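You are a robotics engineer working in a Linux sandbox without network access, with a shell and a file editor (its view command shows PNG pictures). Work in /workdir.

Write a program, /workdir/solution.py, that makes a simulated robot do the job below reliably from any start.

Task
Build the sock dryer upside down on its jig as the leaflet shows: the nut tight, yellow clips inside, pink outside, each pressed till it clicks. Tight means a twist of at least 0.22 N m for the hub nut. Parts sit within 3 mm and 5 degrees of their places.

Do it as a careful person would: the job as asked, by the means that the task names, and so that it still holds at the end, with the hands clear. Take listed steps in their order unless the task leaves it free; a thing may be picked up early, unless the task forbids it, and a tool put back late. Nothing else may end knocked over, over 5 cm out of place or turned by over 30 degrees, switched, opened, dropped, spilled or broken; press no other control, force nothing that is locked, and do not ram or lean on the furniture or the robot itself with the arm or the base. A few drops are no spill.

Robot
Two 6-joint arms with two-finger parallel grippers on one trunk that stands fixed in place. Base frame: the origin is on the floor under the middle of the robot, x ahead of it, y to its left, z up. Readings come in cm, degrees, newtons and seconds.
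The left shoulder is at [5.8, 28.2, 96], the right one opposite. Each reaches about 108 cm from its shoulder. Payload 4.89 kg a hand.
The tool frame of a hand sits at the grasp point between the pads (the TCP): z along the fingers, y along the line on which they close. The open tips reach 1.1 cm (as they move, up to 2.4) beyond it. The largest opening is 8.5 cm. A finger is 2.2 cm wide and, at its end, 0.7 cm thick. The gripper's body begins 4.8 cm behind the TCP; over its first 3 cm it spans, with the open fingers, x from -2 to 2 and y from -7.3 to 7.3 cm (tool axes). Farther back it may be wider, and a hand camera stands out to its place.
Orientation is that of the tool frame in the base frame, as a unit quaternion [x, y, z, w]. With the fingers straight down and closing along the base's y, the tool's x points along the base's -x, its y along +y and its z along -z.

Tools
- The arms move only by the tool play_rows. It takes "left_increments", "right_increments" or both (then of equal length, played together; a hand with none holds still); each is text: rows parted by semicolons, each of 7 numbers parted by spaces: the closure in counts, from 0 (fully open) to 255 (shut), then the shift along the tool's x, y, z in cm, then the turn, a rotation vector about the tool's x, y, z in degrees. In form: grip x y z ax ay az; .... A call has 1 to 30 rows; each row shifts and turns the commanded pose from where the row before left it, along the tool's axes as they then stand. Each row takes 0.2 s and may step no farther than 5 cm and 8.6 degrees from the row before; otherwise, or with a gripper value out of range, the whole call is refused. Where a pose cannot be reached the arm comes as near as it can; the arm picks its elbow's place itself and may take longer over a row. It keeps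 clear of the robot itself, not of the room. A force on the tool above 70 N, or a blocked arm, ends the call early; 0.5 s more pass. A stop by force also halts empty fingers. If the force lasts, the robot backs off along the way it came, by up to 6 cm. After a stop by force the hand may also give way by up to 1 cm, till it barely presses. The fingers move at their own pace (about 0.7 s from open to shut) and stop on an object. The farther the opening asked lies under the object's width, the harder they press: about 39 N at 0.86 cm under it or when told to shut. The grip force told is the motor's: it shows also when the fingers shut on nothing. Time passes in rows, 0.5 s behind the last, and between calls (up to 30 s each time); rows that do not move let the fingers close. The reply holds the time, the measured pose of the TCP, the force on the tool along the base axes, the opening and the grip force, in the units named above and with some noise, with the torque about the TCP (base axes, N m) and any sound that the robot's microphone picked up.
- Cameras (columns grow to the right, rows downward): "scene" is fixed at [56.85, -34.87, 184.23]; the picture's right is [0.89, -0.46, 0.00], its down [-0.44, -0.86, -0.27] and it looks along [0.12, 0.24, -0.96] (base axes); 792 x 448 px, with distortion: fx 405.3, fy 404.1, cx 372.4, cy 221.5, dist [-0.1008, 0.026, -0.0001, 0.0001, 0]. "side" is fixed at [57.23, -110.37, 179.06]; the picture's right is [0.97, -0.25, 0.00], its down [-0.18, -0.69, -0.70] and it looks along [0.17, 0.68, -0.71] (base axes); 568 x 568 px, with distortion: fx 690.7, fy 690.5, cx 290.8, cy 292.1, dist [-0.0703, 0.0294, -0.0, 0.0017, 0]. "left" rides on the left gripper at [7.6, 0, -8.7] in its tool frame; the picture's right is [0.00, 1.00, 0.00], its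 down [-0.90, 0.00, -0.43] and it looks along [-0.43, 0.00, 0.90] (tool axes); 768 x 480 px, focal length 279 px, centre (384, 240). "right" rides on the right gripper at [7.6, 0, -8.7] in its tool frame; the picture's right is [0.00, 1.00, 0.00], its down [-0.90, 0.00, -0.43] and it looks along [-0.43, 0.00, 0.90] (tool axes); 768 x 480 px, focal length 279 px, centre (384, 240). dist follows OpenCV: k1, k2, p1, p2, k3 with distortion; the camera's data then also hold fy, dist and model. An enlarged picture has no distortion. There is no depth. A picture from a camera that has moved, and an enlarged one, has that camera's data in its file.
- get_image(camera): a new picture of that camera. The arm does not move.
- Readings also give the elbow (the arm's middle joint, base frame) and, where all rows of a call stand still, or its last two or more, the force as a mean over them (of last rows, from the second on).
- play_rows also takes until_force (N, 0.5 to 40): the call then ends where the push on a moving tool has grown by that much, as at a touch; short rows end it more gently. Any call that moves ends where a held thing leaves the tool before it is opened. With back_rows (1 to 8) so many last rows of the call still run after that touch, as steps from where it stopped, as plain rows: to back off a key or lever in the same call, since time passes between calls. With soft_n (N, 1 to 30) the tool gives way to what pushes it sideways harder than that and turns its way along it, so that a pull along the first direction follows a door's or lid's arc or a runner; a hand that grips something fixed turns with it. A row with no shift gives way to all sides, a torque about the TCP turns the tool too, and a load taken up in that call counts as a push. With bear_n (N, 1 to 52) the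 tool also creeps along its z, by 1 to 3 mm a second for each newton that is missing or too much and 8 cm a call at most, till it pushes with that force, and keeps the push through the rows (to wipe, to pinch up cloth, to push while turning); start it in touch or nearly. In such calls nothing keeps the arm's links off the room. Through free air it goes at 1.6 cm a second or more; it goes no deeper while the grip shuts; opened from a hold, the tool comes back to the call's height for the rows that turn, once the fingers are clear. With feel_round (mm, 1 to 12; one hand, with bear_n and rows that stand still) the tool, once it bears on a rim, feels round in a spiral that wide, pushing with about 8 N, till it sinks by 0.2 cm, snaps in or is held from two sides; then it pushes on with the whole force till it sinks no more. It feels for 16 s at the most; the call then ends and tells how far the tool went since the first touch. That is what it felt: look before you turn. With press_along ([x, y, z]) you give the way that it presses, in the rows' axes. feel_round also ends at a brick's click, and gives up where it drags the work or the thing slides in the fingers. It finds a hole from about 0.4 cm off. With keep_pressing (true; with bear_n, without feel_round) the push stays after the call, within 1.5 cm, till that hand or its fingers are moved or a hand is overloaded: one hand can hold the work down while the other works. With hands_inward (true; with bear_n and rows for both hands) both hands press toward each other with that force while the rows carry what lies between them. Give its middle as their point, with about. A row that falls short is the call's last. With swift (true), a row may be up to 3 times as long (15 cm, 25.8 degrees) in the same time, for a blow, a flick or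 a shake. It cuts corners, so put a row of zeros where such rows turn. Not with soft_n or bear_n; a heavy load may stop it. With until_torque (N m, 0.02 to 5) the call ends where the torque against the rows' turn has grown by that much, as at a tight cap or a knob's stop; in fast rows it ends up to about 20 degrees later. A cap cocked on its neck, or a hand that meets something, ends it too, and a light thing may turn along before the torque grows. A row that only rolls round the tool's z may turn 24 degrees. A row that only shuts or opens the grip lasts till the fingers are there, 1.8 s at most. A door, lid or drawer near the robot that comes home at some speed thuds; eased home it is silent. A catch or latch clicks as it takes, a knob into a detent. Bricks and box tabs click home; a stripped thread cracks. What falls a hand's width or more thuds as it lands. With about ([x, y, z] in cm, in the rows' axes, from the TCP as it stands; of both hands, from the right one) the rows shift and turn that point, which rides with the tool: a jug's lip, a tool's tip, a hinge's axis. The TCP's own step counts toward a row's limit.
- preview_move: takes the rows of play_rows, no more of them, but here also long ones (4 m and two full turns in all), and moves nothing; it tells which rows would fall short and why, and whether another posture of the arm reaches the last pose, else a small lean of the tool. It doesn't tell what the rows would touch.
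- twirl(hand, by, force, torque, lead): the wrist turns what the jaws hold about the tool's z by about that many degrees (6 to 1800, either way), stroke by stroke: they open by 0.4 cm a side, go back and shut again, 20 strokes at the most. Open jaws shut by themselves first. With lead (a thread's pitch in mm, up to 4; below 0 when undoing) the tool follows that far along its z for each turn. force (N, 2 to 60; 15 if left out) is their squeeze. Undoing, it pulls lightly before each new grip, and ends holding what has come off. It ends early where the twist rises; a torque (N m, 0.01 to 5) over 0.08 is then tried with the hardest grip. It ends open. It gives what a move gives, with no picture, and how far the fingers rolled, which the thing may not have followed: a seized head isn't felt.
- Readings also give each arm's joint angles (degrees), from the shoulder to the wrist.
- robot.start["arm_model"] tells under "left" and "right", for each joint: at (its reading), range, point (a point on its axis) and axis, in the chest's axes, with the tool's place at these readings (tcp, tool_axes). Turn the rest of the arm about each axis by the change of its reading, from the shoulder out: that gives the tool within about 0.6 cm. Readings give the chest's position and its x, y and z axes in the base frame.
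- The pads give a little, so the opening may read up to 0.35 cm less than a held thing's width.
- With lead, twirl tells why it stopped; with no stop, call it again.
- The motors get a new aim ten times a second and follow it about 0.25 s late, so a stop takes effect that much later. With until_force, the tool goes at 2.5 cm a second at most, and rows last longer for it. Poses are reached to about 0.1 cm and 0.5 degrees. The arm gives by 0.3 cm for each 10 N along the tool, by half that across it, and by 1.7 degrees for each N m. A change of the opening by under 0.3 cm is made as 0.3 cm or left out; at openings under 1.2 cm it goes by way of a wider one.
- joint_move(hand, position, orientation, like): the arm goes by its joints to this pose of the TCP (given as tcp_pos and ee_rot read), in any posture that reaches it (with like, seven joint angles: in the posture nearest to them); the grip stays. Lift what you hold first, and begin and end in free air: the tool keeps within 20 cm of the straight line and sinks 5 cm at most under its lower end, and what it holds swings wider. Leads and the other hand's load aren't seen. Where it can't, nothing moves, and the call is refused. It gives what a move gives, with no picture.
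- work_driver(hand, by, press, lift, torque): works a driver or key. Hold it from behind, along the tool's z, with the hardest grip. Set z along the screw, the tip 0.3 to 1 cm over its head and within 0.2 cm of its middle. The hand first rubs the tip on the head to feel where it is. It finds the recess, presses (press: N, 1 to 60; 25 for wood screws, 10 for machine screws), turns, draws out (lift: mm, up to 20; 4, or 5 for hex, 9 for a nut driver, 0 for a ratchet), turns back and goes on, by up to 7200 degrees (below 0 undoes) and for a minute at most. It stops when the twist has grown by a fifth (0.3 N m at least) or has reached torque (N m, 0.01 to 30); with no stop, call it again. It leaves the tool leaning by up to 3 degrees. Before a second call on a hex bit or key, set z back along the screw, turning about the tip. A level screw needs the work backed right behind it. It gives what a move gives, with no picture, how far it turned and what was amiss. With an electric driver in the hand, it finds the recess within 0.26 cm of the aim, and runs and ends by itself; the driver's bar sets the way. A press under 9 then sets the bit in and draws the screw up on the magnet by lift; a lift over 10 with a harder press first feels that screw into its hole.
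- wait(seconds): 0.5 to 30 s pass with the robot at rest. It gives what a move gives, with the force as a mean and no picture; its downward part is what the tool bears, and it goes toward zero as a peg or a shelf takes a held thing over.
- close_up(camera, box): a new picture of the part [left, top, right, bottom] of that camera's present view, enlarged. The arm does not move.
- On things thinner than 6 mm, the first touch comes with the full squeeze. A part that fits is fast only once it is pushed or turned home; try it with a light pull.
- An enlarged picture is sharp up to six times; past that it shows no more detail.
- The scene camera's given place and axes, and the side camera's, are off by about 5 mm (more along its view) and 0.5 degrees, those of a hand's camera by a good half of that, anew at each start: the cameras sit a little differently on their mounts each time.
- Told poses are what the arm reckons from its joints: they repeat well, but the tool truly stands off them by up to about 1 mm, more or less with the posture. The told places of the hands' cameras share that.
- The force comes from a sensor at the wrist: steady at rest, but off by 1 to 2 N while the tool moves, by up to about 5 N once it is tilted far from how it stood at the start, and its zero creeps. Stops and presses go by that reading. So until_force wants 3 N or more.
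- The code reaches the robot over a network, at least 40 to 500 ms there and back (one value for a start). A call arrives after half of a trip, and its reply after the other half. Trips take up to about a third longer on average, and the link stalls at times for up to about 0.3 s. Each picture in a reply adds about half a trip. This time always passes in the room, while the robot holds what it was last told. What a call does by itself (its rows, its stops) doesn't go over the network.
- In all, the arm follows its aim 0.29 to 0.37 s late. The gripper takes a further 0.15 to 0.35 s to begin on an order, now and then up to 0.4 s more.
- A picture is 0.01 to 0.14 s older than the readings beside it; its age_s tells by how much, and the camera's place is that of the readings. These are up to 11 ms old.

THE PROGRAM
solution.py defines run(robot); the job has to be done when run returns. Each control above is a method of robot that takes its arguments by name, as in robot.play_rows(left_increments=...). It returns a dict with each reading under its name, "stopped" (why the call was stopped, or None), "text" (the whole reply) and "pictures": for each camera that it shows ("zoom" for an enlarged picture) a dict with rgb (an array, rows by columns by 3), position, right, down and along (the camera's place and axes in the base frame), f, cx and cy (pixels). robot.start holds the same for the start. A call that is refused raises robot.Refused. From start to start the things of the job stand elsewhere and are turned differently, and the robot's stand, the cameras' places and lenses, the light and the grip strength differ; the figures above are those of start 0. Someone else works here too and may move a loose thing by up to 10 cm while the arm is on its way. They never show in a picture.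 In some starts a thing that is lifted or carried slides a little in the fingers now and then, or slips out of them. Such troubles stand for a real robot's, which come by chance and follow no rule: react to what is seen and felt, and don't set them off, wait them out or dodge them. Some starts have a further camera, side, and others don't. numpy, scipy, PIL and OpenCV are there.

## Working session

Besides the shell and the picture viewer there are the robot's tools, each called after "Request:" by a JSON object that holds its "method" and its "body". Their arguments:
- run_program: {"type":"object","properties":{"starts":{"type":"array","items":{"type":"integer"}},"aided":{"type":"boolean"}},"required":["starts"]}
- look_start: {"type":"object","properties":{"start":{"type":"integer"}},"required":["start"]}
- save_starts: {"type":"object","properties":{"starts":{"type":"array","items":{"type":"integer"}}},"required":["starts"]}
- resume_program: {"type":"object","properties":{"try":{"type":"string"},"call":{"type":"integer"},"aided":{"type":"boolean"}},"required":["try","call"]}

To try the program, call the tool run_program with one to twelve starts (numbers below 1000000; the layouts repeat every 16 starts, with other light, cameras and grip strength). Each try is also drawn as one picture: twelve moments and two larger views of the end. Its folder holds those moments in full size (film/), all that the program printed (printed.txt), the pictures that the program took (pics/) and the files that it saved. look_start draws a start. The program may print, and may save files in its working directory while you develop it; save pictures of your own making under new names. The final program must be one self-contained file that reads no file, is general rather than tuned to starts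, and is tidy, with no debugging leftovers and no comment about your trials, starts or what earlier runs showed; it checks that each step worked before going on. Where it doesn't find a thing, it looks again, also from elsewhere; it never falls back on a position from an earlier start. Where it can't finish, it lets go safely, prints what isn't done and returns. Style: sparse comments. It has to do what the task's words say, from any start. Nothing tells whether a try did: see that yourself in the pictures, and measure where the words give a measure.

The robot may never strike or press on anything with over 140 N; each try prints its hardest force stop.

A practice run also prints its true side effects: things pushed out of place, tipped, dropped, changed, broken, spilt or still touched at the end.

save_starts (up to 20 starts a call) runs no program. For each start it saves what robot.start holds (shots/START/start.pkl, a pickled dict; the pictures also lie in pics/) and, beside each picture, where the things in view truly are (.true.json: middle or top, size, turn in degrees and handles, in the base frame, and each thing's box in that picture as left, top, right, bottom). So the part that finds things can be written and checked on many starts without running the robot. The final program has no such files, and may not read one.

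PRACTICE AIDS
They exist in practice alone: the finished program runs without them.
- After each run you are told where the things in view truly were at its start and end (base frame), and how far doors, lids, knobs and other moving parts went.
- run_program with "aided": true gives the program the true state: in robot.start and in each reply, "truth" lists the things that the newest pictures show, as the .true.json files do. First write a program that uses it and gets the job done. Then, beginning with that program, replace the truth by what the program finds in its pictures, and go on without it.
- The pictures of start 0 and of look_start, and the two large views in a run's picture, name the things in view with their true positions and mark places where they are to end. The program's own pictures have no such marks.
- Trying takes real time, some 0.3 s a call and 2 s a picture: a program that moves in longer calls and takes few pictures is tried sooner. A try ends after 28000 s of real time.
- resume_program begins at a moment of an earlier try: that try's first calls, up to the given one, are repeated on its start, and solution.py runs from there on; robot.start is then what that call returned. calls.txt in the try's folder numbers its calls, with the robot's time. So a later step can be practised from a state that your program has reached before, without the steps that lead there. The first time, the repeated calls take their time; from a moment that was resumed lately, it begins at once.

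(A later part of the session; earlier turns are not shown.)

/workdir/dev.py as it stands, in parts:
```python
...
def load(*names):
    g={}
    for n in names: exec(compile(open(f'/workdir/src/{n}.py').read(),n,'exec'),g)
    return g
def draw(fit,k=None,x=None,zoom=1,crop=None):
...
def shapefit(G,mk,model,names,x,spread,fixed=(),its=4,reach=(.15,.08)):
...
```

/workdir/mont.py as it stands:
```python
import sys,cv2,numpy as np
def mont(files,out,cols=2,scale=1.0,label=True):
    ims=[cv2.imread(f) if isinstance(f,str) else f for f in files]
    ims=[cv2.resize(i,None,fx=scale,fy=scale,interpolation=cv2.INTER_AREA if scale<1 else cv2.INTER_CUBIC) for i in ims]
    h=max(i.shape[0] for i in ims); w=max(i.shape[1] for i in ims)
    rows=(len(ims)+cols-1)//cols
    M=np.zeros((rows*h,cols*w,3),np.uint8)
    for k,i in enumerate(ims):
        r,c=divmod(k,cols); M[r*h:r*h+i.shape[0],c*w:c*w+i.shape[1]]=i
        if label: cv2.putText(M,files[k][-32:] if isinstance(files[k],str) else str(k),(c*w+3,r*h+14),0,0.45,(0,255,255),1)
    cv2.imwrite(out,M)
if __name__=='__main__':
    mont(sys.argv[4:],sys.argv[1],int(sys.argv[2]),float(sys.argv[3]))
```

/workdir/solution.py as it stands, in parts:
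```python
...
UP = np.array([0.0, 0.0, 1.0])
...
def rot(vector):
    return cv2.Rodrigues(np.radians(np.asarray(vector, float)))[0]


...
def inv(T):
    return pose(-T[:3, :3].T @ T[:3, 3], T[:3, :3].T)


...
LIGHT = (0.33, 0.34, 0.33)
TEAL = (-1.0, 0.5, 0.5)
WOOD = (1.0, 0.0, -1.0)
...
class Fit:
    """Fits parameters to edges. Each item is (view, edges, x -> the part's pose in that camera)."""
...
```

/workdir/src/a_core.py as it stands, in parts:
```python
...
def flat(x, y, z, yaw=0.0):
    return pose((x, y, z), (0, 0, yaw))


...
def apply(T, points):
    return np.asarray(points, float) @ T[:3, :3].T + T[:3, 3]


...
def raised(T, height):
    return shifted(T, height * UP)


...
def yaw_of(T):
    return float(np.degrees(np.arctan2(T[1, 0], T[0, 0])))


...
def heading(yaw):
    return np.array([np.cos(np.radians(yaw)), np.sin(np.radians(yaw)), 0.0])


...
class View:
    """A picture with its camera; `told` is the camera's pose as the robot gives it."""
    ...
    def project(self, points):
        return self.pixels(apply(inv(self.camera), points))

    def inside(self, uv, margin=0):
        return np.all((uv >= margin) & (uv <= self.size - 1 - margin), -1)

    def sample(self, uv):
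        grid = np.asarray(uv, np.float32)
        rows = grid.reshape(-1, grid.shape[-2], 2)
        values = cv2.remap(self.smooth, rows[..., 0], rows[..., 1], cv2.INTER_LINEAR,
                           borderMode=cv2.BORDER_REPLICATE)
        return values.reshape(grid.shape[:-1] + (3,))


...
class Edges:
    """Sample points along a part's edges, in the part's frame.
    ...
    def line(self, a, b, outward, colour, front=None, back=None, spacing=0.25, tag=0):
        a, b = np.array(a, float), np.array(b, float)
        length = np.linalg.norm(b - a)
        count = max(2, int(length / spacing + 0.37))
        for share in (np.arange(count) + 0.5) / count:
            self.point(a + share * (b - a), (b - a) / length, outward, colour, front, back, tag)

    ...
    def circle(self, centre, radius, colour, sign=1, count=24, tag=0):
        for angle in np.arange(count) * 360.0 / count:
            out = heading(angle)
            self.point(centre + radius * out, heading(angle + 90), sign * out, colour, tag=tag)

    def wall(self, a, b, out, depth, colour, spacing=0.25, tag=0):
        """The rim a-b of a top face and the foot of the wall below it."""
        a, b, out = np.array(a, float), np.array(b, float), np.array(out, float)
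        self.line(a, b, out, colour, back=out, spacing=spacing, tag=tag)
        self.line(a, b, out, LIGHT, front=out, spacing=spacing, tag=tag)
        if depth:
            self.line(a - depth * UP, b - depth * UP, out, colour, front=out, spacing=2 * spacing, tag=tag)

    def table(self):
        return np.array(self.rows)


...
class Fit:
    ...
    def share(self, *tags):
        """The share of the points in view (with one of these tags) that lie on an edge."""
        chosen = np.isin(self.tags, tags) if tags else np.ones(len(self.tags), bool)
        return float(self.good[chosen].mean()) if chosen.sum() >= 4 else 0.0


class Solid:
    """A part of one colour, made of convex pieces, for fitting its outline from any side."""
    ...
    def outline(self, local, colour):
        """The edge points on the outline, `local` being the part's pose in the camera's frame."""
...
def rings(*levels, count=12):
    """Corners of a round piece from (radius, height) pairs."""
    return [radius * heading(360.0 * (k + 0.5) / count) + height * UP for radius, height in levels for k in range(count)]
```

View /workdir/v/a.png

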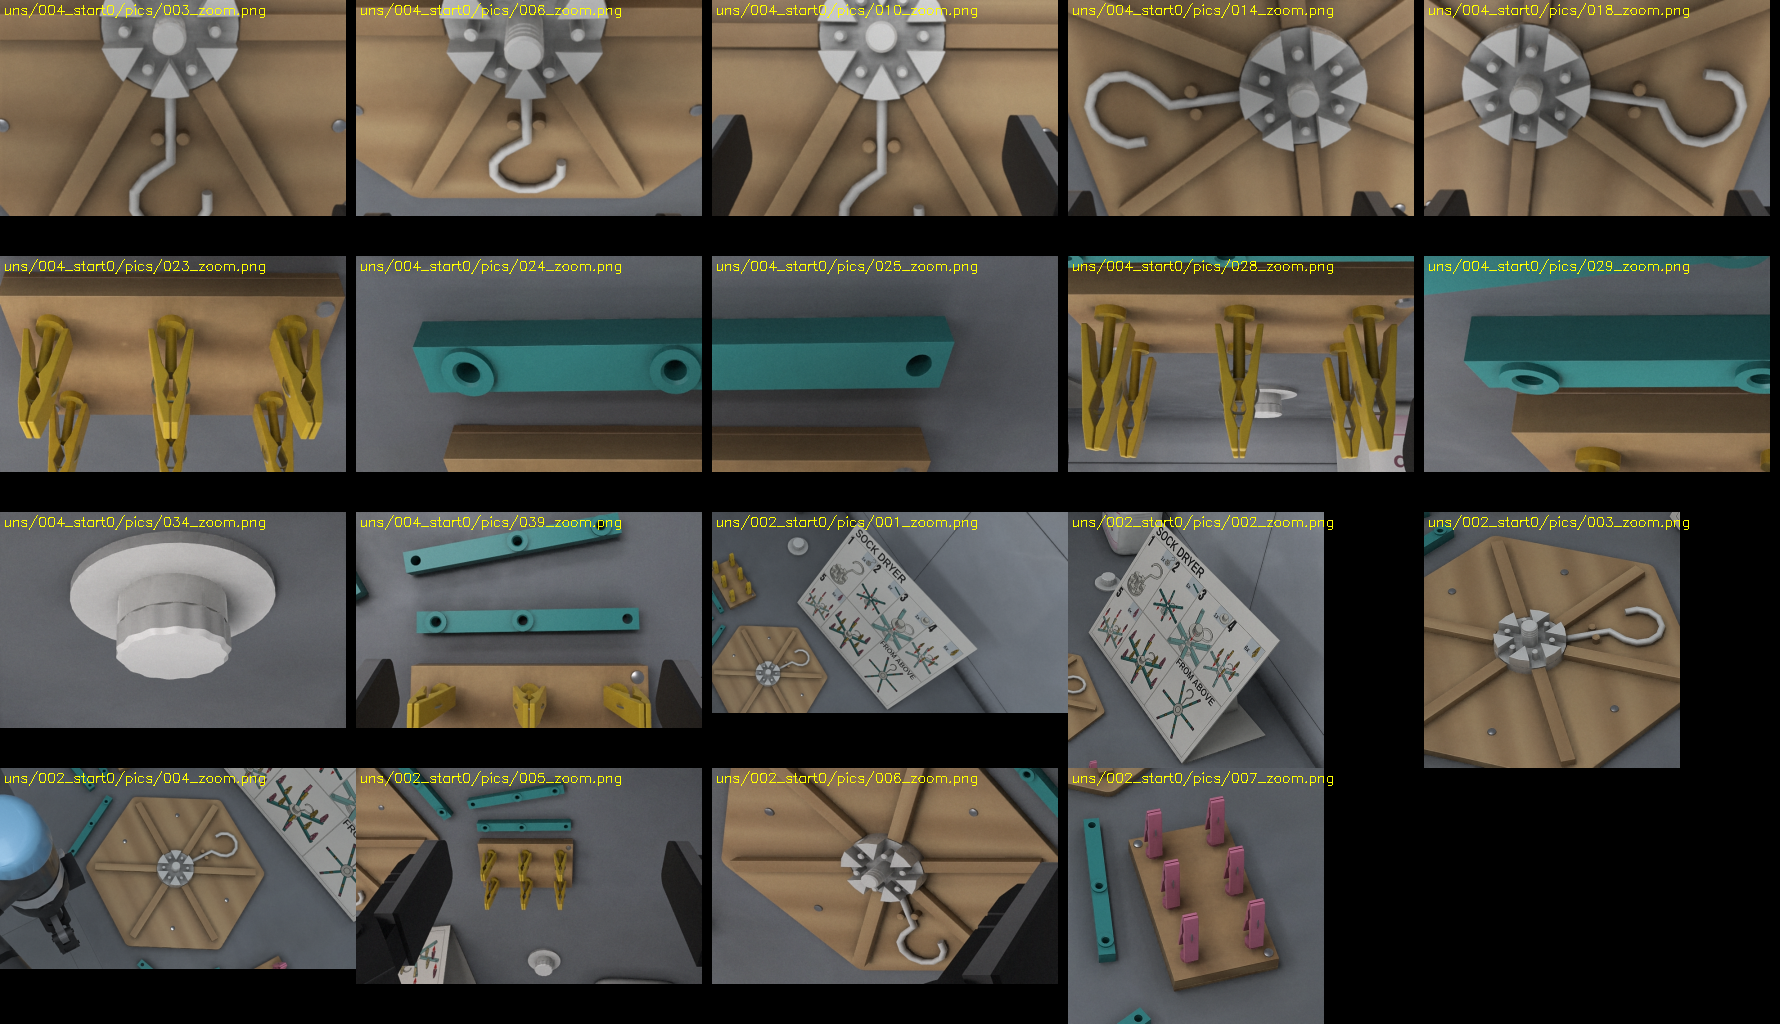

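```bash
cd /workdir; cat > src/b_parts.py <<'E'


# ---------------------------------------------------------------- the parts

TABLE = 74.0

# Jig: origin on the table under the hub's stud, x toward the middle of a side of its plate.
PLATE_HALF, PLATE_TOP, RIB_TOP = 15.4, 0.8, 1.6
HUB_RADIUS, HUB_TOP, STUD_RADIUS, STUD_TOP = 3.6, 2.72, 0.8, 4.07
PIN_CIRCLE = 2.3
SPOKES = (30, 90, 150, -150, -90, -30)

# Arm: origin under its pin hole, x toward the sockets.
ARM_START, ARM_END, ARM_HALF, ARM_TOP, COLLAR_TOP = -0.75, 13.75, 0.7, 1.2, 1.4
ARM_MIDDLE = (ARM_START + ARM_END) / 2
SOCKET_AT = {"yellow": 6.85, "pink": 12.5}

# Nut: origin under its middle.
NUT_RADIUS, NUT_FLANGE, KNOB_RADIUS, NUT_TOP = 3.3, 0.4, 1.8, 2.4

# Clip: origin at the peg's tip, z toward the jaws, y across its flat faces.
CLIP_HALF, PEG_LENGTH, CLIP_TOP = 0.59, 1.0, 6.8
CLIP_OUTLINE = ((1.0, 1.82), (0.53, 5.5), (0.3, CLIP_TOP))

# Block that holds the clips: origin on the table under its middle, x along it.
BLOCK_HALF, BLOCK_TOP = (7.5, 4.6), 1.6
BLOCK_HOLES = [(x, y) for x in (-5.5, 0.0, 5.5) for y in (-2.8, 2.8)]

# Leaflet: origin at the middle of its foot, x toward its back.
LEAFLET_HALF, LEAFLET_LENGTH, LEAFLET_LEAN = 21.0, 30.0, 29.0

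OUTLINE, SLOT, RIB, PIN, END, HOLE, BORE = range(1, 8)
BODY, FLANGE, PEG = range(3)


def jig_edges():
    edges = Edges()
    for spoke in SPOKES:
        out, side = heading(spoke - 30), heading(spoke + 60)
        middle = PLATE_HALF * out + PLATE_TOP * UP
        edges.wall(middle - 7.3 * side, middle + 7.3 * side, out, 0, WOOD, spacing=0.6, tag=OUTLINE)
        out, side = heading(spoke), heading(spoke + 90)
        for sign in (1, -1):
            slot, rib = 0.8 * sign * side + HUB_TOP * UP, 0.68 * sign * side + RIB_TOP * UP
            edges.line(slot + 1.6 * out, slot + 3.3 * out, -sign * side, LIGHT, spacing=0.15, tag=SLOT)
            edges.line(rib + 5 * out, rib + 14 * out, sign * side, LIGHT, spacing=0.8, tag=RIB)
        edges.circle(PIN_CIRCLE * out + 2.64 * UP, 0.3, LIGHT, count=8, tag=PIN)
    edges.circle(3.97 * UP, STUD_RADIUS, LIGHT, count=16, tag=PIN)
    return edges.table()


def arm_edges():
    edges = Edges()
    for sign in (1, -1):
        side = np.array([0, sign * ARM_HALF, ARM_TOP])
        edges.wall(side + (ARM_START + 0.1, 0, 0), side + (ARM_END - 0.1, 0, 0), (0, sign, 0), ARM_TOP, TEAL, tag=OUTLINE)
    for x, sign in ((ARM_START, -1), (ARM_END, 1)):
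        edges.wall((x, -0.6, ARM_TOP), (x, 0.6, ARM_TOP), (sign, 0, 0), ARM_TOP, TEAL, spacing=0.1, tag=END)
    edges.circle(ARM_TOP * UP, 0.325, LIGHT, sign=-1, count=20, tag=HOLE)
    for x in SOCKET_AT.values():
        edges.circle(np.array([x, 0, 1.3]), 0.31, LIGHT, sign=-1, count=20, tag=BORE)
    return edges.table()


def block_edges():
    edges = Edges()
    x, y = BLOCK_HALF
    for sign in (1, -1):
        edges.wall((-x, sign * y, BLOCK_TOP), (x, sign * y, BLOCK_TOP), (0, sign, 0), BLOCK_TOP, WOOD, 0.5, OUTLINE)
        edges.wall((sign * x, -y, BLOCK_TOP), (sign * x, y, BLOCK_TOP), (sign, 0, 0), BLOCK_TOP, WOOD, 0.5, OUTLINE)
    return edges.table()


def leaflet_edges():
    edges = Edges()
    slope = rot((0, LEAFLET_LEAN, 0)) @ UP
    edges.line((0, -LEAFLET_HALF, 0), (0, LEAFLET_HALF, 0), -slope, LIGHT, spacing=1.0, tag=OUTLINE)
    for sign in (1, -1):
        corner = np.array([0, sign * LEAFLET_HALF, 0])
        edges.line(corner, corner + LEAFLET_LENGTH * slope, (0, sign, 0), LIGHT, spacing=1.0, tag=END)
    return edges.table()


JIG_EDGES, ARM_EDGES, BLOCK_EDGES, LEAFLET_EDGES = jig_edges(), arm_edges(), block_edges(), leaflet_edges()
NUT_SOLID = Solid(rings((KNOB_RADIUS, NUT_FLANGE), (KNOB_RADIUS, NUT_TOP), count=24),
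                  rings((NUT_RADIUS, 0), (NUT_RADIUS, NUT_FLANGE), count=48), spacing=0.4)
CLIP_SOLID = Solid([(i * half, k * CLIP_HALF, z) for half, z in CLIP_OUTLINE for i in (1, -1) for k in (1, -1)],
                   rings((0.65, PEG_LENGTH), (0.65, 1.3)), rings((0.215, 0), (0.295, 0.08), (0.295, PEG_LENGTH)))
E
cat > src/b_search.py <<'E'


# ---------------------------------------------------------------- searching the table

WORK_MIDDLE, WORK_HALF = (85.0, 0.0), (42.0, 80.0)


def tint(rgb, name):
    """How much of the named colour each pixel has, from 0 to 1."""
    r, g, b = np.moveaxis(rgb, -1, 0)
    mean = (r + g + b) / 3 + 10
    if name == "white":
        return np.log(np.minimum(np.minimum(r, g), b) + 10)
    amount, low, high = {"teal": (np.minimum(g, b) - r - 0.7 * np.abs(b - g), 0.05, 0.3),
                         "wood": (r - b, 0.12, 0.35),
                         "yellow": (2 * g - r - b, 0.25, 0.5),
                         "pink": (r + b - 2 * g, 0.25, 0.55)}[name]
    return np.clip((amount / mean - low) / (high - low), 0, 1)


def hexagon(u, v):
    return np.max([np.abs(u * x + v * y) for x, y, _ in map(heading, (0, 60, 120))], 0) - PLATE_HALF


def rectangle(half_u, half_v):
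    return lambda u, v: np.maximum(np.abs(u) - half_u, np.abs(v) - half_v)


class Overhead:
    """A picture redrawn as seen from above, on a level plane at the given height."""

    CELL = 0.25

    def __init__(self, view, height, middle=WORK_MIDDLE, half=WORK_HALF):
        axes = [np.arange(middle[k] - half[k], middle[k] + half[k], self.CELL) for k in (0, 1)]
        self.points = np.stack(np.meshgrid(*axes, [height], indexing="ij"), -1)[:, :, 0]
        uv = view.project(self.points)
        self.seen = view.inside(uv) & (apply(inv(view.camera), self.points)[..., 2] > 2)
        self.rgb = view.sample(uv)

    def search(self, colour, shape, yaws, least, apart, inner=2.0, gap=0.4, outer=1.0):
        """Places (score, pose) where a shape has more of the colour than its surroundings, the best first.

        `shape` gives the distance outside its outline for coordinates along and across it.
        """
        amount = tint(self.rgb, colour).astype(np.float32)
        amount[~self.seen] = np.median(amount[self.seen]) if colour == "white" and self.seen.any() else 0
        grid = np.arange(-100, 101) * self.CELL
        x, y = np.meshgrid(grid, grid, indexing="ij")
        scores = []
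        for yaw in yaws:
            c, s, _ = heading(yaw)
            outside = shape(c * x + s * y, c * y - s * x)
            rim, ring = (outside > -inner) & (outside < -0.1), (outside > gap) & (outside < gap + outer)
            size = int(np.abs(np.argwhere(ring) - 100).max())
            kernel = (rim / rim.sum() - ring / ring.sum())[100 - size:101 + size, 100 - size:101 + size]
            scores.append(cv2.filter2D(amount, -1, kernel.astype(np.float32), borderType=cv2.BORDER_REPLICATE))
        best, turn, found = np.max(scores, 0), np.argmax(scores, 0), []
        while best.max() > least and len(found) < 30:
            cell = np.unravel_index(np.argmax(best), best.shape)
            place = flat(*self.points[cell][:2], TABLE, yaws[turn[cell]])
            found.append((float(best[cell]), place))
            local = apply(inv(place), self.points)
            best[shape(local[..., 0], local[..., 1]) < apart] = -1
        return found


def fit_level(views, edges, guess, reaches=(0.6, 0.3, 0.15, 0.08), spread=(1, 1, 0.02, 5)):
    """Fits a part that stands level; `edges` is a table, or gives one for a pose in a camera's frame."""
    items = [(view, edges(inv(view.camera) @ guess) if callable(edges) else edges,
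              lambda x, view=view: inv(view.camera) @ guess @ flat(*x)) for view in views]
    fit = Fit(items, np.zeros(4), spread, reaches)
    return guess @ flat(*fit.x), fit


def search_jig(view):
    found = Overhead(view, TABLE + PLATE_TOP).search("wood", hexagon, range(-30, 30, 3), 0.5, 10)
    return [place for _, place in found]


def search_blocks(view):
    found = Overhead(view, TABLE + BLOCK_TOP).search("wood", rectangle(*BLOCK_HALF), range(0, 180, 6), 0.55, 4, inner=5)
    return [place for _, place in found]


def search_leaflet(view):
    def foot(u, v):
        return np.where(u > 4, np.inf, np.maximum(-u, np.abs(v) - LEAFLET_HALF))

    found = Overhead(view, TABLE).search("white", foot, range(-45, 46, 3), 0.15, 30, inner=3)
    return [place for _, place in found]


def search_arms(view, height=TABLE, **region):
    plan = Overhead(view, height + 0.9, **region)
    found = plan.search("teal", rectangle(ARM_END - ARM_MIDDLE, ARM_HALF), range(0, 180, 3), 0.5, 0.6, gap=0.5, outer=0.6)
    return [(score, place @ flat(-ARM_MIDDLE, 0, height - TABLE)) for score, place in found]


def search_nuts(view, height=TABLE, **region):
    plan = Overhead(view, height + NUT_FLANGE, **region)
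    found = plan.search("white", lambda u, v: np.hypot(u, v) - NUT_RADIUS, [0], 0.2, 3, inner=4, gap=0.7)
    return [(score, raised(place, height - TABLE)) for score, place in found]
E
cat > sv.py <<'E'
from dev import *
G=load('a_core','b_parts','b_search');globals().update(G)
import json,time
HUB=[(78,-9),(83,1),(78,-14),(83,-4),(78,1),(83,-9),(78,1),(78,1),(83,-4),(83,-14),(83,-9),(78,-4),(78,1),(78,-4),(78,-9),(83,-4)]
for s in range(36):
    st=pickle.load(open(f'shots/{s}/start.pkl','rb'));t0=time.time()
    tr=json.load(open(f'shots/{s}/pics/000_scene.true.json'))['things']
    v=View(st['pictures']['scene']);hub=np.array(HUB[s%16])+[.2,0]
    J=search_jig(v);B=search_blocks(v);L=search_leaflet(v);A=search_arms(v);N=search_nuts(v)
    o=f'{s} '
    if J:
        j,f=fit_level([v],JIG_EDGES,J[0],(1,.6,.3));o+=f'jig {len(J)} {(j[:2,3]-hub).round(1)} {yaw_of(j):.1f} {f.share(OUTLINE):.2f} '
        for b in B:
            b,f=fit_level([v],BLOCK_EDGES,b,(1,.6,.3));o+=f'| {(b[:2,3]-j[:2,3]).round(1)} {yaw_of(b):.0f} {f.share():.2f}'
        for l in L[:1]:
            l,f=fit_level([v],LEAFLET_EDGES,l,(2,1,.6,.3));o+=f' L{len(L)} {(l[:2,3]-j[:2,3]).round(1)} {yaw_of(l):.0f} {f.share(OUTLINE):.2f} {f.share(END):.2f}'
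    print(o)
    ta=np.array([x['centre'][:2] for x in tr if 'arm' in x['name']]);tn=np.array([x['centre'][:2] for x in tr if 'nut' in x['name']])
    print('     A',len(ta),' '.join('%.2f/%.1f'%(sc,np.linalg.norm(ta-apply(T,[ARM_MIDDLE,0,0])[:2],axis=1).min()) for sc,T in A),' N',' '.join('%.2f/%.1f/%.2f'%(sc,np.linalg.norm(tn-T[:2,3],axis=1).min(),fit_level([v],lambda l:NUT_SOLID.outline(l,LIGHT),T,(1,.5,.3))[1].share(FLANGE)) for sc,T in N[:6]),'%.1fs'%(time.time()-t0))
E
python3 sv.py
```

```text
0 jig 1 [0.5 0.5] 0.6 0.99 | [  4.8 -31.6] 91 0.93| [ 4.4 31.8] 90 0.82 L15 [22.9 -4.5] 9 1.00 0.50
     A 6 0.98/0.9 0.97/0.6 0.96/0.6 0.92/0.6 0.90/0.6 0.88/0.7 0.85/48.9 0.51/59.9 0.51/52.4  N 0.68/67.9/0.41 0.54/1.0/1.00 0.54/70.1/0.29 0.42/73.7/0.17 0.42/43.8/0.55 0.38/86.3/0.43 1.8s
1 jig 1 [-0.2  1.9] 0.4 1.00 | [  4.7 -31.3] 90 0.72| [ 4.5 31.4] 90 0.79 L22 [25.9 -1.7] -4 1.00 1.00
     A 6 0.93/1.7 0.93/2.1 0.92/32.1 0.91/1.9 0.86/2.5 0.79/2.1 0.78/2.0 0.62/41.2 0.51/36.1  N 0.51/2.0/1.00 0.46/58.5/0.30 0.46/24.8/0.44 0.40/65.7/0.12 0.37/92.9/0.35 0.35/36.2/0.43 1.8s
2 jig 1 [ 0.3 -0.9] -0.2 1.00 | [ 4.7 31.6] 90 0.92| [  4.5 -31.8] 90 0.90 L17 [-30.5 -61.2] 5 0.52 0.13
     A 6 0.98/0.7 0.97/0.9 0.95/0.7 0.91/1.4 0.90/1.2 0.62/33.0 0.53/34.6  N 0.48/89.9/0.23 0.48/23.5/0.41 0.43/1.4/1.00 0.37/91.0/0.27 0.35/47.4/0.34 0.33/33.3/0.42 1.8s
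3 jig 1 [ 1.2 -0. ] -0.1 1.00 | [  4.5 -31.8] 90 0.88| [ 4.7 31.7] 90 0.88 L12 [-14.7 -76. ] 4 0.19 0.00
     A 6 1.00/0.9 0.99/1.1 0.99/1.1 0.99/1.4 0.98/0.9 0.97/1.4 0.82/26.1 0.52/30.5 0.51/24.3  N 0.50/1.4/1.00 0.48/24.3/0.39 0.45/62.1/0.27 0.39/51.9/0.37 0.37/99.6/0.21 0.36/64.9/0.22 1.8s
4 jig 1 [-0.8  0.4] 0.1 0.97 | [  4.7 -31.4] 90 0.75| [ 4.6 31.4] 90 0.79 L14 [22.9 -0.6] 11 1.00 1.00
     A 6 1.00/1.1 1.00/0.8 1.00/0.9 1.00/1.0 0.97/1.0 0.78/46.8 0.57/9.0 0.56/8.3 0.54/0.9 0.53/50.8 0.50/44.9  N 0.62/66.4/0.25 0.54/87.0/0.30 0.49/44.0/0.36 0.49/1.1/1.00 0.37/57.0/0.27 0.36/117.3/0.21 1.7s
5 jig 1 [0.3 0.3] 0.4 0.87 | [  4.8 -31.4] 90 0.81| [ 4.6 31.5] 90 0.81 L14 [22.3 12.4] 1 1.00 0.97
     A 6 0.98/0.4 0.97/0.2 0.96/0.5 0.90/32.1 0.88/0.2 0.79/0.2 0.62/0.4 0.52/35.9  N 0.76/68.8/0.41 0.49/22.5/0.51 0.49/68.8/0.17 0.48/0.3/1.00 0.41/52.7/0.42 0.34/43.0/0.40 1.8s
6 jig 1 [ 0.1 -0.6] -0.4 1.00 | [ 4.9 31.6] 89 0.82| [  4.4 -31.7] 89 0.77 L15 [-34.6 -45.2] 17 0.33 0.18
     A 6 1.00/0.3 0.99/0.4 0.99/0.9 0.98/0.8 0.98/0.7 0.97/0.8 0.78/51.2 0.53/55.4 0.52/56.3 0.51/50.4  N 0.52/0.7/1.00 0.45/61.1/0.25 0.45/23.8/0.37 0.40/69.1/0.21 0.39/98.3/0.26 0.39/49.8/0.37 1.7s
7 jig 1 [ 0.  -0.3] -0.5 1.00 | [  4.3 -31.5] 89 0.76| [ 5.  31.5] 89 0.73 L19 [25.4 -0.9] -5 1.00 1.00
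     A 6 0.95/0.3 0.93/0.4 0.93/0.4 0.93/0.1 0.90/0.5 0.88/37.4 0.67/0.5  N 0.69/29.1/0.18 0.59/107.1/0.28 0.52/0.5/1.00 0.49/36.2/0.29 0.41/46.3/0.40 0.40/35.5/0.72 1.7s
8 jig 1 [-0.6 -1. ] 0.1 1.00 | [  4.7 -31.7] 90 0.90| [ 4.6 31.6] 90 0.82 L12 [24.8 -3.3] 5 1.00 0.97
     A 6 0.89/1.3 0.86/1.4 0.86/1.4 0.84/1.1 0.81/38.4 0.79/1.5 0.77/1.2 0.51/42.7  N 0.61/67.4/0.26 0.55/1.2/1.00 0.54/81.9/0.37 0.46/37.8/0.48 0.38/77.7/0.32 0.34/23.7/0.46 1.7s
9 jig 1 [0.4 0.6] 0.1 0.85 | [  4.7 -31.4] 90 0.82| [ 4.6 31.5] 90 0.72| [-8.2  5.3] 12 0.13| [ 7.8 -6.4] 160 0.16 L10 [-18.   93.1] -4 0.77 0.00
     A 6 0.99/0.6 0.98/0.8 0.96/1.1 0.95/0.4 0.94/0.6 0.82/1.1 0.81/25.1 0.54/29.7  N 0.60/49.7/0.45 0.48/0.7/1.00 0.38/26.8/0.33 0.36/25.5/0.37 0.33/39.0/0.26 0.33/38.3/0.19 1.6s
10 jig 1 [0.4 0.6] -0.0 0.82 | [  4.5 -31.4] 90 0.57| [ 4.7 31.5] 90 0.64 L13 [17.4 -6.1] 0 1.00 1.00
     A 6 1.00/0.9 1.00/0.6 1.00/0.6 0.99/0.8 0.91/20.0 0.87/0.5 0.55/24.3  N 0.71/45.9/0.40 0.53/45.0/0.12 0.49/30.5/0.26 0.47/0.7/1.00 0.39/53.4/0.28 0.34/48.0/0.23 1.7s
11 jig 1 [ 0.6 -0.2] -0.2 1.00 | [ 4.8 31.5] 89 0.75| [  4.5 -31.5] 90 0.47 L16 [ -3.4 -75.4] -0 0.11 0.07
     A 6 0.99/0.6 0.98/0.7 0.90/0.5 0.66/0.5  N 0.55/58.5/0.47 0.53/67.6/0.20 0.49/0.5/1.00 0.44/71.5/0.27 0.43/32.8/0.50 0.40/59.0/0.30 1.7s
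12 jig 1 [-0.5  0.8] 0.0 1.00 | [ 4.6 31.6] 90 0.77| [  4.6 -31.6] 90 0.86 L16 [26.1 -8.1] 6 1.00 0.95
     A 6 0.97/1.2 0.88/1.3 0.86/1.0 0.83/32.2 0.82/1.1 0.72/2.3 0.63/2.8 0.56/44.4  N 0.58/77.5/0.34 0.56/69.7/0.41 0.54/57.5/0.28 0.53/1.0/1.00 0.51/44.1/0.44 0.42/63.9/0.34 1.7s
13 jig 1 [ 1.3 -0.4] 0.6 0.04 | [  4.9 -32. ] 91 0.68| [ 4.4 32. ] 90 0.72 L15 [-14.5 -75.7] 2 0.08 0.10
     A 6 0.99/0.9 0.99/0.9 0.99/1.0 0.98/2.1 0.98/1.2 0.97/2.2 0.91/34.3 0.55/39.9 0.55/32.5 0.54/47.4  N 0.56/42.8/0.45 0.56/107.7/0.26 0.48/46.7/0.39 0.47/1.0/1.00 0.38/124.8/0.29 0.36/33.7/0.28 1.7s
14 jig 1 [ 0.4 -0.8] 0.2 0.90 | [  4.7 -31.7] 90 0.85| [ 4.5 31.7] 90 0.82 L17 [25.1 -7.4] -11 1.00 0.57
     A 6 0.96/0.6 0.95/1.2 0.94/0.6 0.93/1.2 0.92/36.6 0.91/0.5 0.90/0.9 0.52/40.7 0.52/49.3 0.51/34.3  N 0.53/0.6/1.00 0.48/30.8/0.41 0.47/50.6/0.24 0.37/83.3/0.38 0.36/30.9/0.49 0.33/56.1/0.39 1.7s
15 jig 1 [-1.3 -0.3] 0.0 0.99 | [  4.6 -31.5] 90 0.77| [ 4.6 31.5] 90 0.75 L14 [22.6 -8.7] -5 1.00 1.00
     A 6 0.94/1.5 0.93/1.4 0.87/1.3 0.86/36.7 0.86/1.5 0.81/1.7 0.51/40.6 0.50/32.5  N 0.58/110.6/0.27 0.54/26.7/0.24 0.51/1.7/1.00 0.45/49.8/0.39 0.42/34.4/0.30 0.34/36.7/0.25 1.7s
16 jig 1 [-0.  -0.2] -0.6 1.00 | [  4.3 -31.4] 89 0.73| [ 5.  31.3] 89 0.81 L21 [ 37.3 -69.8] -2 0.27 0.50
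     A 6 0.97/0.2 0.95/0.5 0.94/0.3 0.92/0.5 0.91/0.5 0.89/0.6 0.88/47.1 0.58/49.7  N 0.53/0.8/1.00 0.46/41.5/0.23 0.45/45.3/0.39 0.39/45.3/0.23 0.35/15.7/0.43 0.35/88.6/0.82 1.7s
17 jig 1 [-0.3 -0. ] -0.6 0.98 | [  4.3 -31.4] 89 0.69| [ 5.  31.2] 89 0.80 L17 [-31.  -40.4] 15 0.36 0.17
     A 6 0.99/1.0 0.99/0.4 0.99/0.5 0.98/0.2 0.97/0.6 0.96/0.6 0.76/31.9 0.68/42.4 0.58/36.0 0.55/37.8 0.53/32.9  N 0.65/79.4/0.46 0.48/26.3/0.38 0.46/0.4/1.00 0.42/101.0/0.31 0.36/56.8/0.21 0.34/48.9/0.33 1.6s
18 jig 1 [0.6 0. ] -0.2 1.00 | [ 4.6 31.5] 90 0.88| [  4.5 -31.5] 90 0.90 L13 [26.8 -0.1] -7 1.00 0.55
     A 6 0.99/0.5 0.99/0.6 0.98/0.5 0.98/0.5 0.98/0.5 0.88/0.5  N 0.50/0.7/1.00 0.45/40.5/0.44 0.37/23.8/0.45 0.34/67.9/0.44 0.33/51.5/0.27 0.29/37.5/0.54 1.6s
19 jig 1 [1.8 0.9] -0.3 0.84 | [  4.4 -31.9] 90 0.94| [ 4.9 31.9] 89 0.82 L14 [25.7 -5. ] 2 1.00 0.50
     A 6 0.98/1.4 0.96/1.5 0.95/1.6 0.95/1.6 0.95/2.2 0.86/2.3 0.84/25.7 0.53/29.6  N 0.60/63.1/0.32 0.52/2.4/1.00 0.47/22.7/0.40 0.46/76.4/0.27 0.44/73.1/0.54 0.40/72.6/0.34 1.6s
20 jig 1 [0.2 0.2] 0.2 1.00 | [  4.7 -31.6] 90 0.82| [ 4.5 31.6] 90 0.80 L9 [23.  -0.5] 11 1.00 1.00
     A 6 1.00/0.4 1.00/0.1 1.00/0.1 0.99/0.1 0.98/0.3 0.92/0.1 0.82/47.4 0.62/8.6 0.54/8.0 0.54/52.1 0.53/59.9  N 0.64/50.4/0.24 0.58/87.1/0.35 0.53/0.3/1.00 0.49/43.5/0.37 0.43/52.6/0.33 0.33/18.2/0.47 1.6s
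21 jig 1 [-0.3  0.3] -0.2 0.42 | [  4.4 -31.9] 90 0.79| [ 4.7 32. ] 90 0.72 L15 [22.6 12.9] 1 1.00 0.44
     A 6 1.00/0.8 0.99/0.7 0.98/0.3 0.97/1.0 0.94/33.2 0.84/0.7 0.82/0.7 0.54/36.8  N 0.65/53.4/0.23 0.49/22.9/0.46 0.47/0.6/1.00 0.42/53.6/0.28 0.39/61.2/0.28 0.36/43.0/0.39 1.6s
22 jig 1 [-1.  -0.5] 0.3 0.88 | [  4.8 -31.6] 90 0.80| [ 4.4 31.6] 90 0.78 L17 [24.1 -2.8] -0 1.00 1.00
     A 6 1.00/1.6 1.00/1.2 0.99/1.6 0.99/1.3 0.98/1.3 0.94/50.4 0.56/54.8 0.50/50.0  N 0.72/66.6/0.37 0.57/75.0/0.36 0.56/67.7/0.25 0.55/75.6/0.30 0.50/24.2/0.39 0.48/1.3/1.00 1.7s
23 jig 1 [0.2 0.1] 0.8 0.22 | [  5.  -31.9] 91 0.81| [ 4.1 31.9] 91 0.68| [-10.6   3. ] 114 0.17 L12 [25.9 -0.7] -3 1.00 0.57
     A 6 1.00/0.3 0.99/0.5 0.98/0.7 0.94/0.7 0.94/0.7 0.92/39.7 0.89/1.7 0.55/41.9 0.54/37.1 0.54/33.2  N 0.74/26.1/0.24 0.54/108.1/0.29 0.47/0.7/0.95 0.46/25.8/0.25 0.43/30.1/0.14 0.43/46.0/0.33 1.7s
24 jig 1 [-0.3 -0.3] 0.1 1.00 | [ 4.6 31.7] 90 0.84| [  4.6 -31.6] 90 0.78 L20 [24.8 -3.2] 4 1.00 0.78
     A 6 0.96/0.4 0.96/0.5 0.96/0.5 0.92/0.6 0.92/0.6 0.89/37.9 0.75/0.6 0.55/39.7  N 0.73/82.0/0.39 0.58/81.6/0.32 0.50/0.5/1.00 0.42/37.6/0.50 0.40/93.2/0.17 0.33/24.4/0.42 1.7s
25 jig 1 [ 0.6 -0.5] -0.3 0.89 | [ 4.6 31.4] 90 0.74| [  4.1 -31.5] 90 0.74 L20 [-36.8  -1.1] -12 0.19 0.05
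     A 6 1.00/1.0 0.99/0.6 0.98/1.2 0.98/1.0 0.98/0.5 0.90/0.5  N 0.67/91.6/0.33 0.60/47.9/0.40 0.46/0.5/1.00 0.44/19.8/0.46 0.39/79.6/0.24 0.36/90.3/0.44 1.6s
26 jig 1 [-0.2 -0.9] 0.2 1.00 | [  4.7 -31.6] 90 0.73| [ 4.5 31.5] 90 0.72 L17 [17.4 -6.1] 1 1.00 0.85
     A 6 0.99/1.0 0.99/1.0 0.99/0.9 0.99/0.9 0.94/0.9 0.91/21.4 0.51/25.3 0.50/21.2  N 0.57/1.0/1.00 0.47/32.4/0.37 0.45/22.8/0.29 0.41/60.0/0.27 0.37/23.6/0.21 0.35/46.2/0.41 1.7s
27 jig 1 [-0.7 -0.2] -0.0 0.72 | [  4.6 -31.7] 90 0.83| [ 4.6 31.5] 90 0.68 L18 [18.9 -0.5] -3 1.00 0.82
     A 6 0.97/1.0 0.97/0.8 0.97/0.8 0.93/46.5 0.68/0.5 0.61/2.2 0.52/57.8 0.51/50.3  N 0.76/45.5/0.43 0.52/40.3/0.30 0.51/98.0/0.41 0.50/0.8/1.00 0.47/31.5/0.43 0.34/68.3/0.25 1.7s
28 jig 1 [ 0.5 -0.3] -0.2 1.00 | [  4.5 -31.6] 90 0.81| [ 4.7 31.5] 89 0.85 L18 [26.  -8.2] 6 1.00 0.79
     A 6 0.98/0.6 0.97/0.5 0.94/0.6 0.93/0.4 0.93/0.8 0.91/0.4 0.82/33.5 0.57/46.1 0.52/37.7  N 0.55/70.6/0.40 0.51/0.6/1.00 0.46/20.6/0.40 0.41/60.6/0.19 0.36/93.1/0.20 0.33/41.8/0.42 1.7s
29 jig 1 [ 0.8 -0.7] -0.1 0.84 | [  4.5 -31.5] 90 0.79| [ 4.7 31.4] 90 0.72| [-8.4  7.2] 15 0.15| [ 8.3 -7.6] 30 0.25 L15 [21.7 10.4] 1 1.00 0.93
     A 6 0.96/1.1 0.96/0.9 0.95/0.9 0.91/33.7 0.88/1.0 0.85/1.0 0.52/46.5 0.51/3.5  N 0.73/25.9/0.44 0.59/90.1/0.37 0.51/1.1/0.95 0.44/26.8/0.37 0.42/105.0/0.37 0.36/94.6/0.32 1.6s
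30 
     A 6 0.87/33.4 0.86/0.2 0.83/0.2 0.72/0.4 0.71/1.5 0.67/0.2 0.58/1.3 0.50/38.9  N 0.68/60.7/0.37 0.55/81.7/0.42 0.51/0.1/1.00 0.44/57.6/0.36 0.40/59.3/0.36 0.40/63.7/0.37 1.6s
31 jig 1 [ 0.6 -0.5] 0.3 0.99 | [  4.7 -31.7] 90 0.99| [ 4.6 31.7] 90 0.79 L11 [-35.6  77. ] 7 0.49 0.17
     A 6 0.98/1.0 0.98/0.7 0.97/1.0 0.97/0.7 0.93/1.0 0.90/0.7 0.73/37.7 0.55/42.4 0.52/35.6  N 0.55/23.8/0.20 0.46/0.6/1.00 0.46/50.0/0.40 0.43/30.6/0.38 0.35/34.0/0.32 0.34/62.4/0.33 1.6s
32 jig 1 [-0.4 -0.8] -0.2 0.79 | [  4.6 -31.7] 90 0.76| [ 4.7 31.5] 90 0.72| [-10.8   3.3] 90 0.40 L10 [22.8 -4.4] 8 1.00 0.78
     A 6 1.00/0.8 1.00/0.9 0.99/1.0 0.98/0.9 0.87/47.9 0.57/2.3 0.57/0.9 0.52/59.3 0.51/51.7  N 0.53/88.8/0.27 0.52/0.9/1.00 0.43/15.9/0.68 0.33/83.3/0.49 0.33/78.3/0.28 0.32/69.8/0.23 1.6s
33 jig 1 [ 0.8 -0.2] -0.0 0.02 | [  4.6 -32.1] 90 0.83| [ 4.7 32. ] 90 0.88 L16 [26.5 -1.4] -5 1.00 0.52
     A 6 0.98/0.4 0.98/0.5 0.95/1.2 0.93/1.2 0.91/1.0 0.87/34.3 0.87/1.0 0.51/38.9  N 0.53/1.0/1.00 0.46/25.8/0.38 0.33/36.6/0.35 0.32/44.5/0.37 0.31/103.4/0.20 0.28/92.4/0.29 1.6s
34 jig 1 [-0.1  1.9] 0.0 0.99 | [  4.6 -31.3] 90 0.69| [ 4.6 31.5] 90 0.81 L15 [-33.  -67.8] -0 0.19 0.05
     A 6 1.00/1.9 1.00/1.9 0.99/2.6 0.99/1.9 0.98/2.2 0.94/2.6 0.79/31.2 0.60/34.7 0.54/36.2  N 0.49/95.1/0.17 0.48/25.8/0.51 0.46/2.2/1.00 0.37/42.7/0.92 0.34/69.6/0.38 0.32/68.9/0.34 1.6s
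35 jig 1 [ 0.4 -0.2] 0.1 1.00 | [  4.6 -31.6] 90 0.78| [ 4.5 31.5] 90 0.76 L14 [25.5 -5. ] 3 1.00 0.82
     A 6 0.99/0.4 0.99/0.6 0.99/0.6 0.99/0.4 0.98/0.3 0.93/25.8 0.89/0.5 0.53/29.8  N 0.57/60.5/0.27 0.49/0.4/1.00 0.48/61.8/0.23 0.48/24.6/0.45 0.34/78.6/0.25 0.34/86.7/0.29 1.6s
```

```bash
cd /workdir; cat > lf.py <<'E'
from dev import *
G=load('a_core','b_parts','b_search');globals().update(G)
from mont import mont
def model(half=21.,lean=29.,z0=0.,L=30.):
    edges = Edges()
    slope = rot((0, lean, 0)) @ UP
    edges.line((0, -20, z0), (0, 20, z0), -slope, LIGHT, spacing=1.0, tag=OUTLINE)
    edges.line((0, -20, z0)+L*slope, (0, 20, z0)+L*slope, slope, LIGHT, spacing=1.0, tag=SLOT)
    for sign in (1, -1):
        corner = np.array([0, sign * half, z0])
        edges.line(corner, corner + 28 * slope, (0, sign, 0), LIGHT, spacing=1.0, tag=END)
    return edges.table()
ims=[]
for s in (0,1,4,5,7,8,10,12,14,15,20,22):
    st=pickle.load(open(f'shots/{s}/start.pkl','rb'))
    v=View(st['pictures']['scene']);w=View(st['pictures']['side'])
    l=search_leaflet(v)[0];l,f=fit_level([v],LEAFLET_EDGES,l,(2,1,.6,.3));ims.append(draw(f)[0])
    x,n,f=shapefit(G,lambda E:[(v,E,lambda x:inv(v.camera)@l@flat(*x[:4])),(w,E,lambda x:inv(w.camera)@l@flat(*x[4:]))],model,dict(half=21.,lean=29.,z0=0.,L=30.),np.zeros(8),[1,1,.01,3]*2,fixed=('z0',),reach=(2,1.5,1,.5),its=5)
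    print(s,n,f.share())
mont(ims[:6],'v/a.png',3,.8,label=False)
E
python3 lf.py
```

```text
0 {'half': 21.331, 'lean': 30.155, 'z0': 0.0, 'L': 30.375} 1.0
1 {'half': 20.922, 'lean': 27.961, 'z0': 0.0, 'L': 30.585} 0.8786764705882353
4 {'half': 21.019, 'lean': 29.813, 'z0': 0.0, 'L': 30.367} 0.9912663755458515
5 {'half': 21.094, 'lean': 27.749, 'z0': 0.0, 'L': 30.868} 0.8716981132075472
7 {'half': 21.032, 'lean': 28.648, 'z0': 0.0, 'L': 30.48} 0.8731343283582089
8 {'half': 21.156, 'lean': 29.834, 'z0': 0.0, 'L': 30.293} 1.0
10 {'half': 21.127, 'lean': 31.007, 'z0': 0.0, 'L': 29.899} 0.8897058823529411
12 {'half': 21.178, 'lean': 30.413, 'z0': -0.0, 'L': 30.299} 1.0
14 {'half': 21.236, 'lean': 30.411, 'z0': -0.0, 'L': 30.241} 1.0
15 {'half': 21.035, 'lean': 29.788, 'z0': 0.0, 'L': 30.351} 0.9691119691119691
20 {'half': 21.179, 'lean': 30.912, 'z0': -0.0, 'L': 30.025} 0.9411764705882353
22 {'half': 21.193, 'lean': 30.085, 'z0': 0.0, 'L': 30.371} 1.0
```

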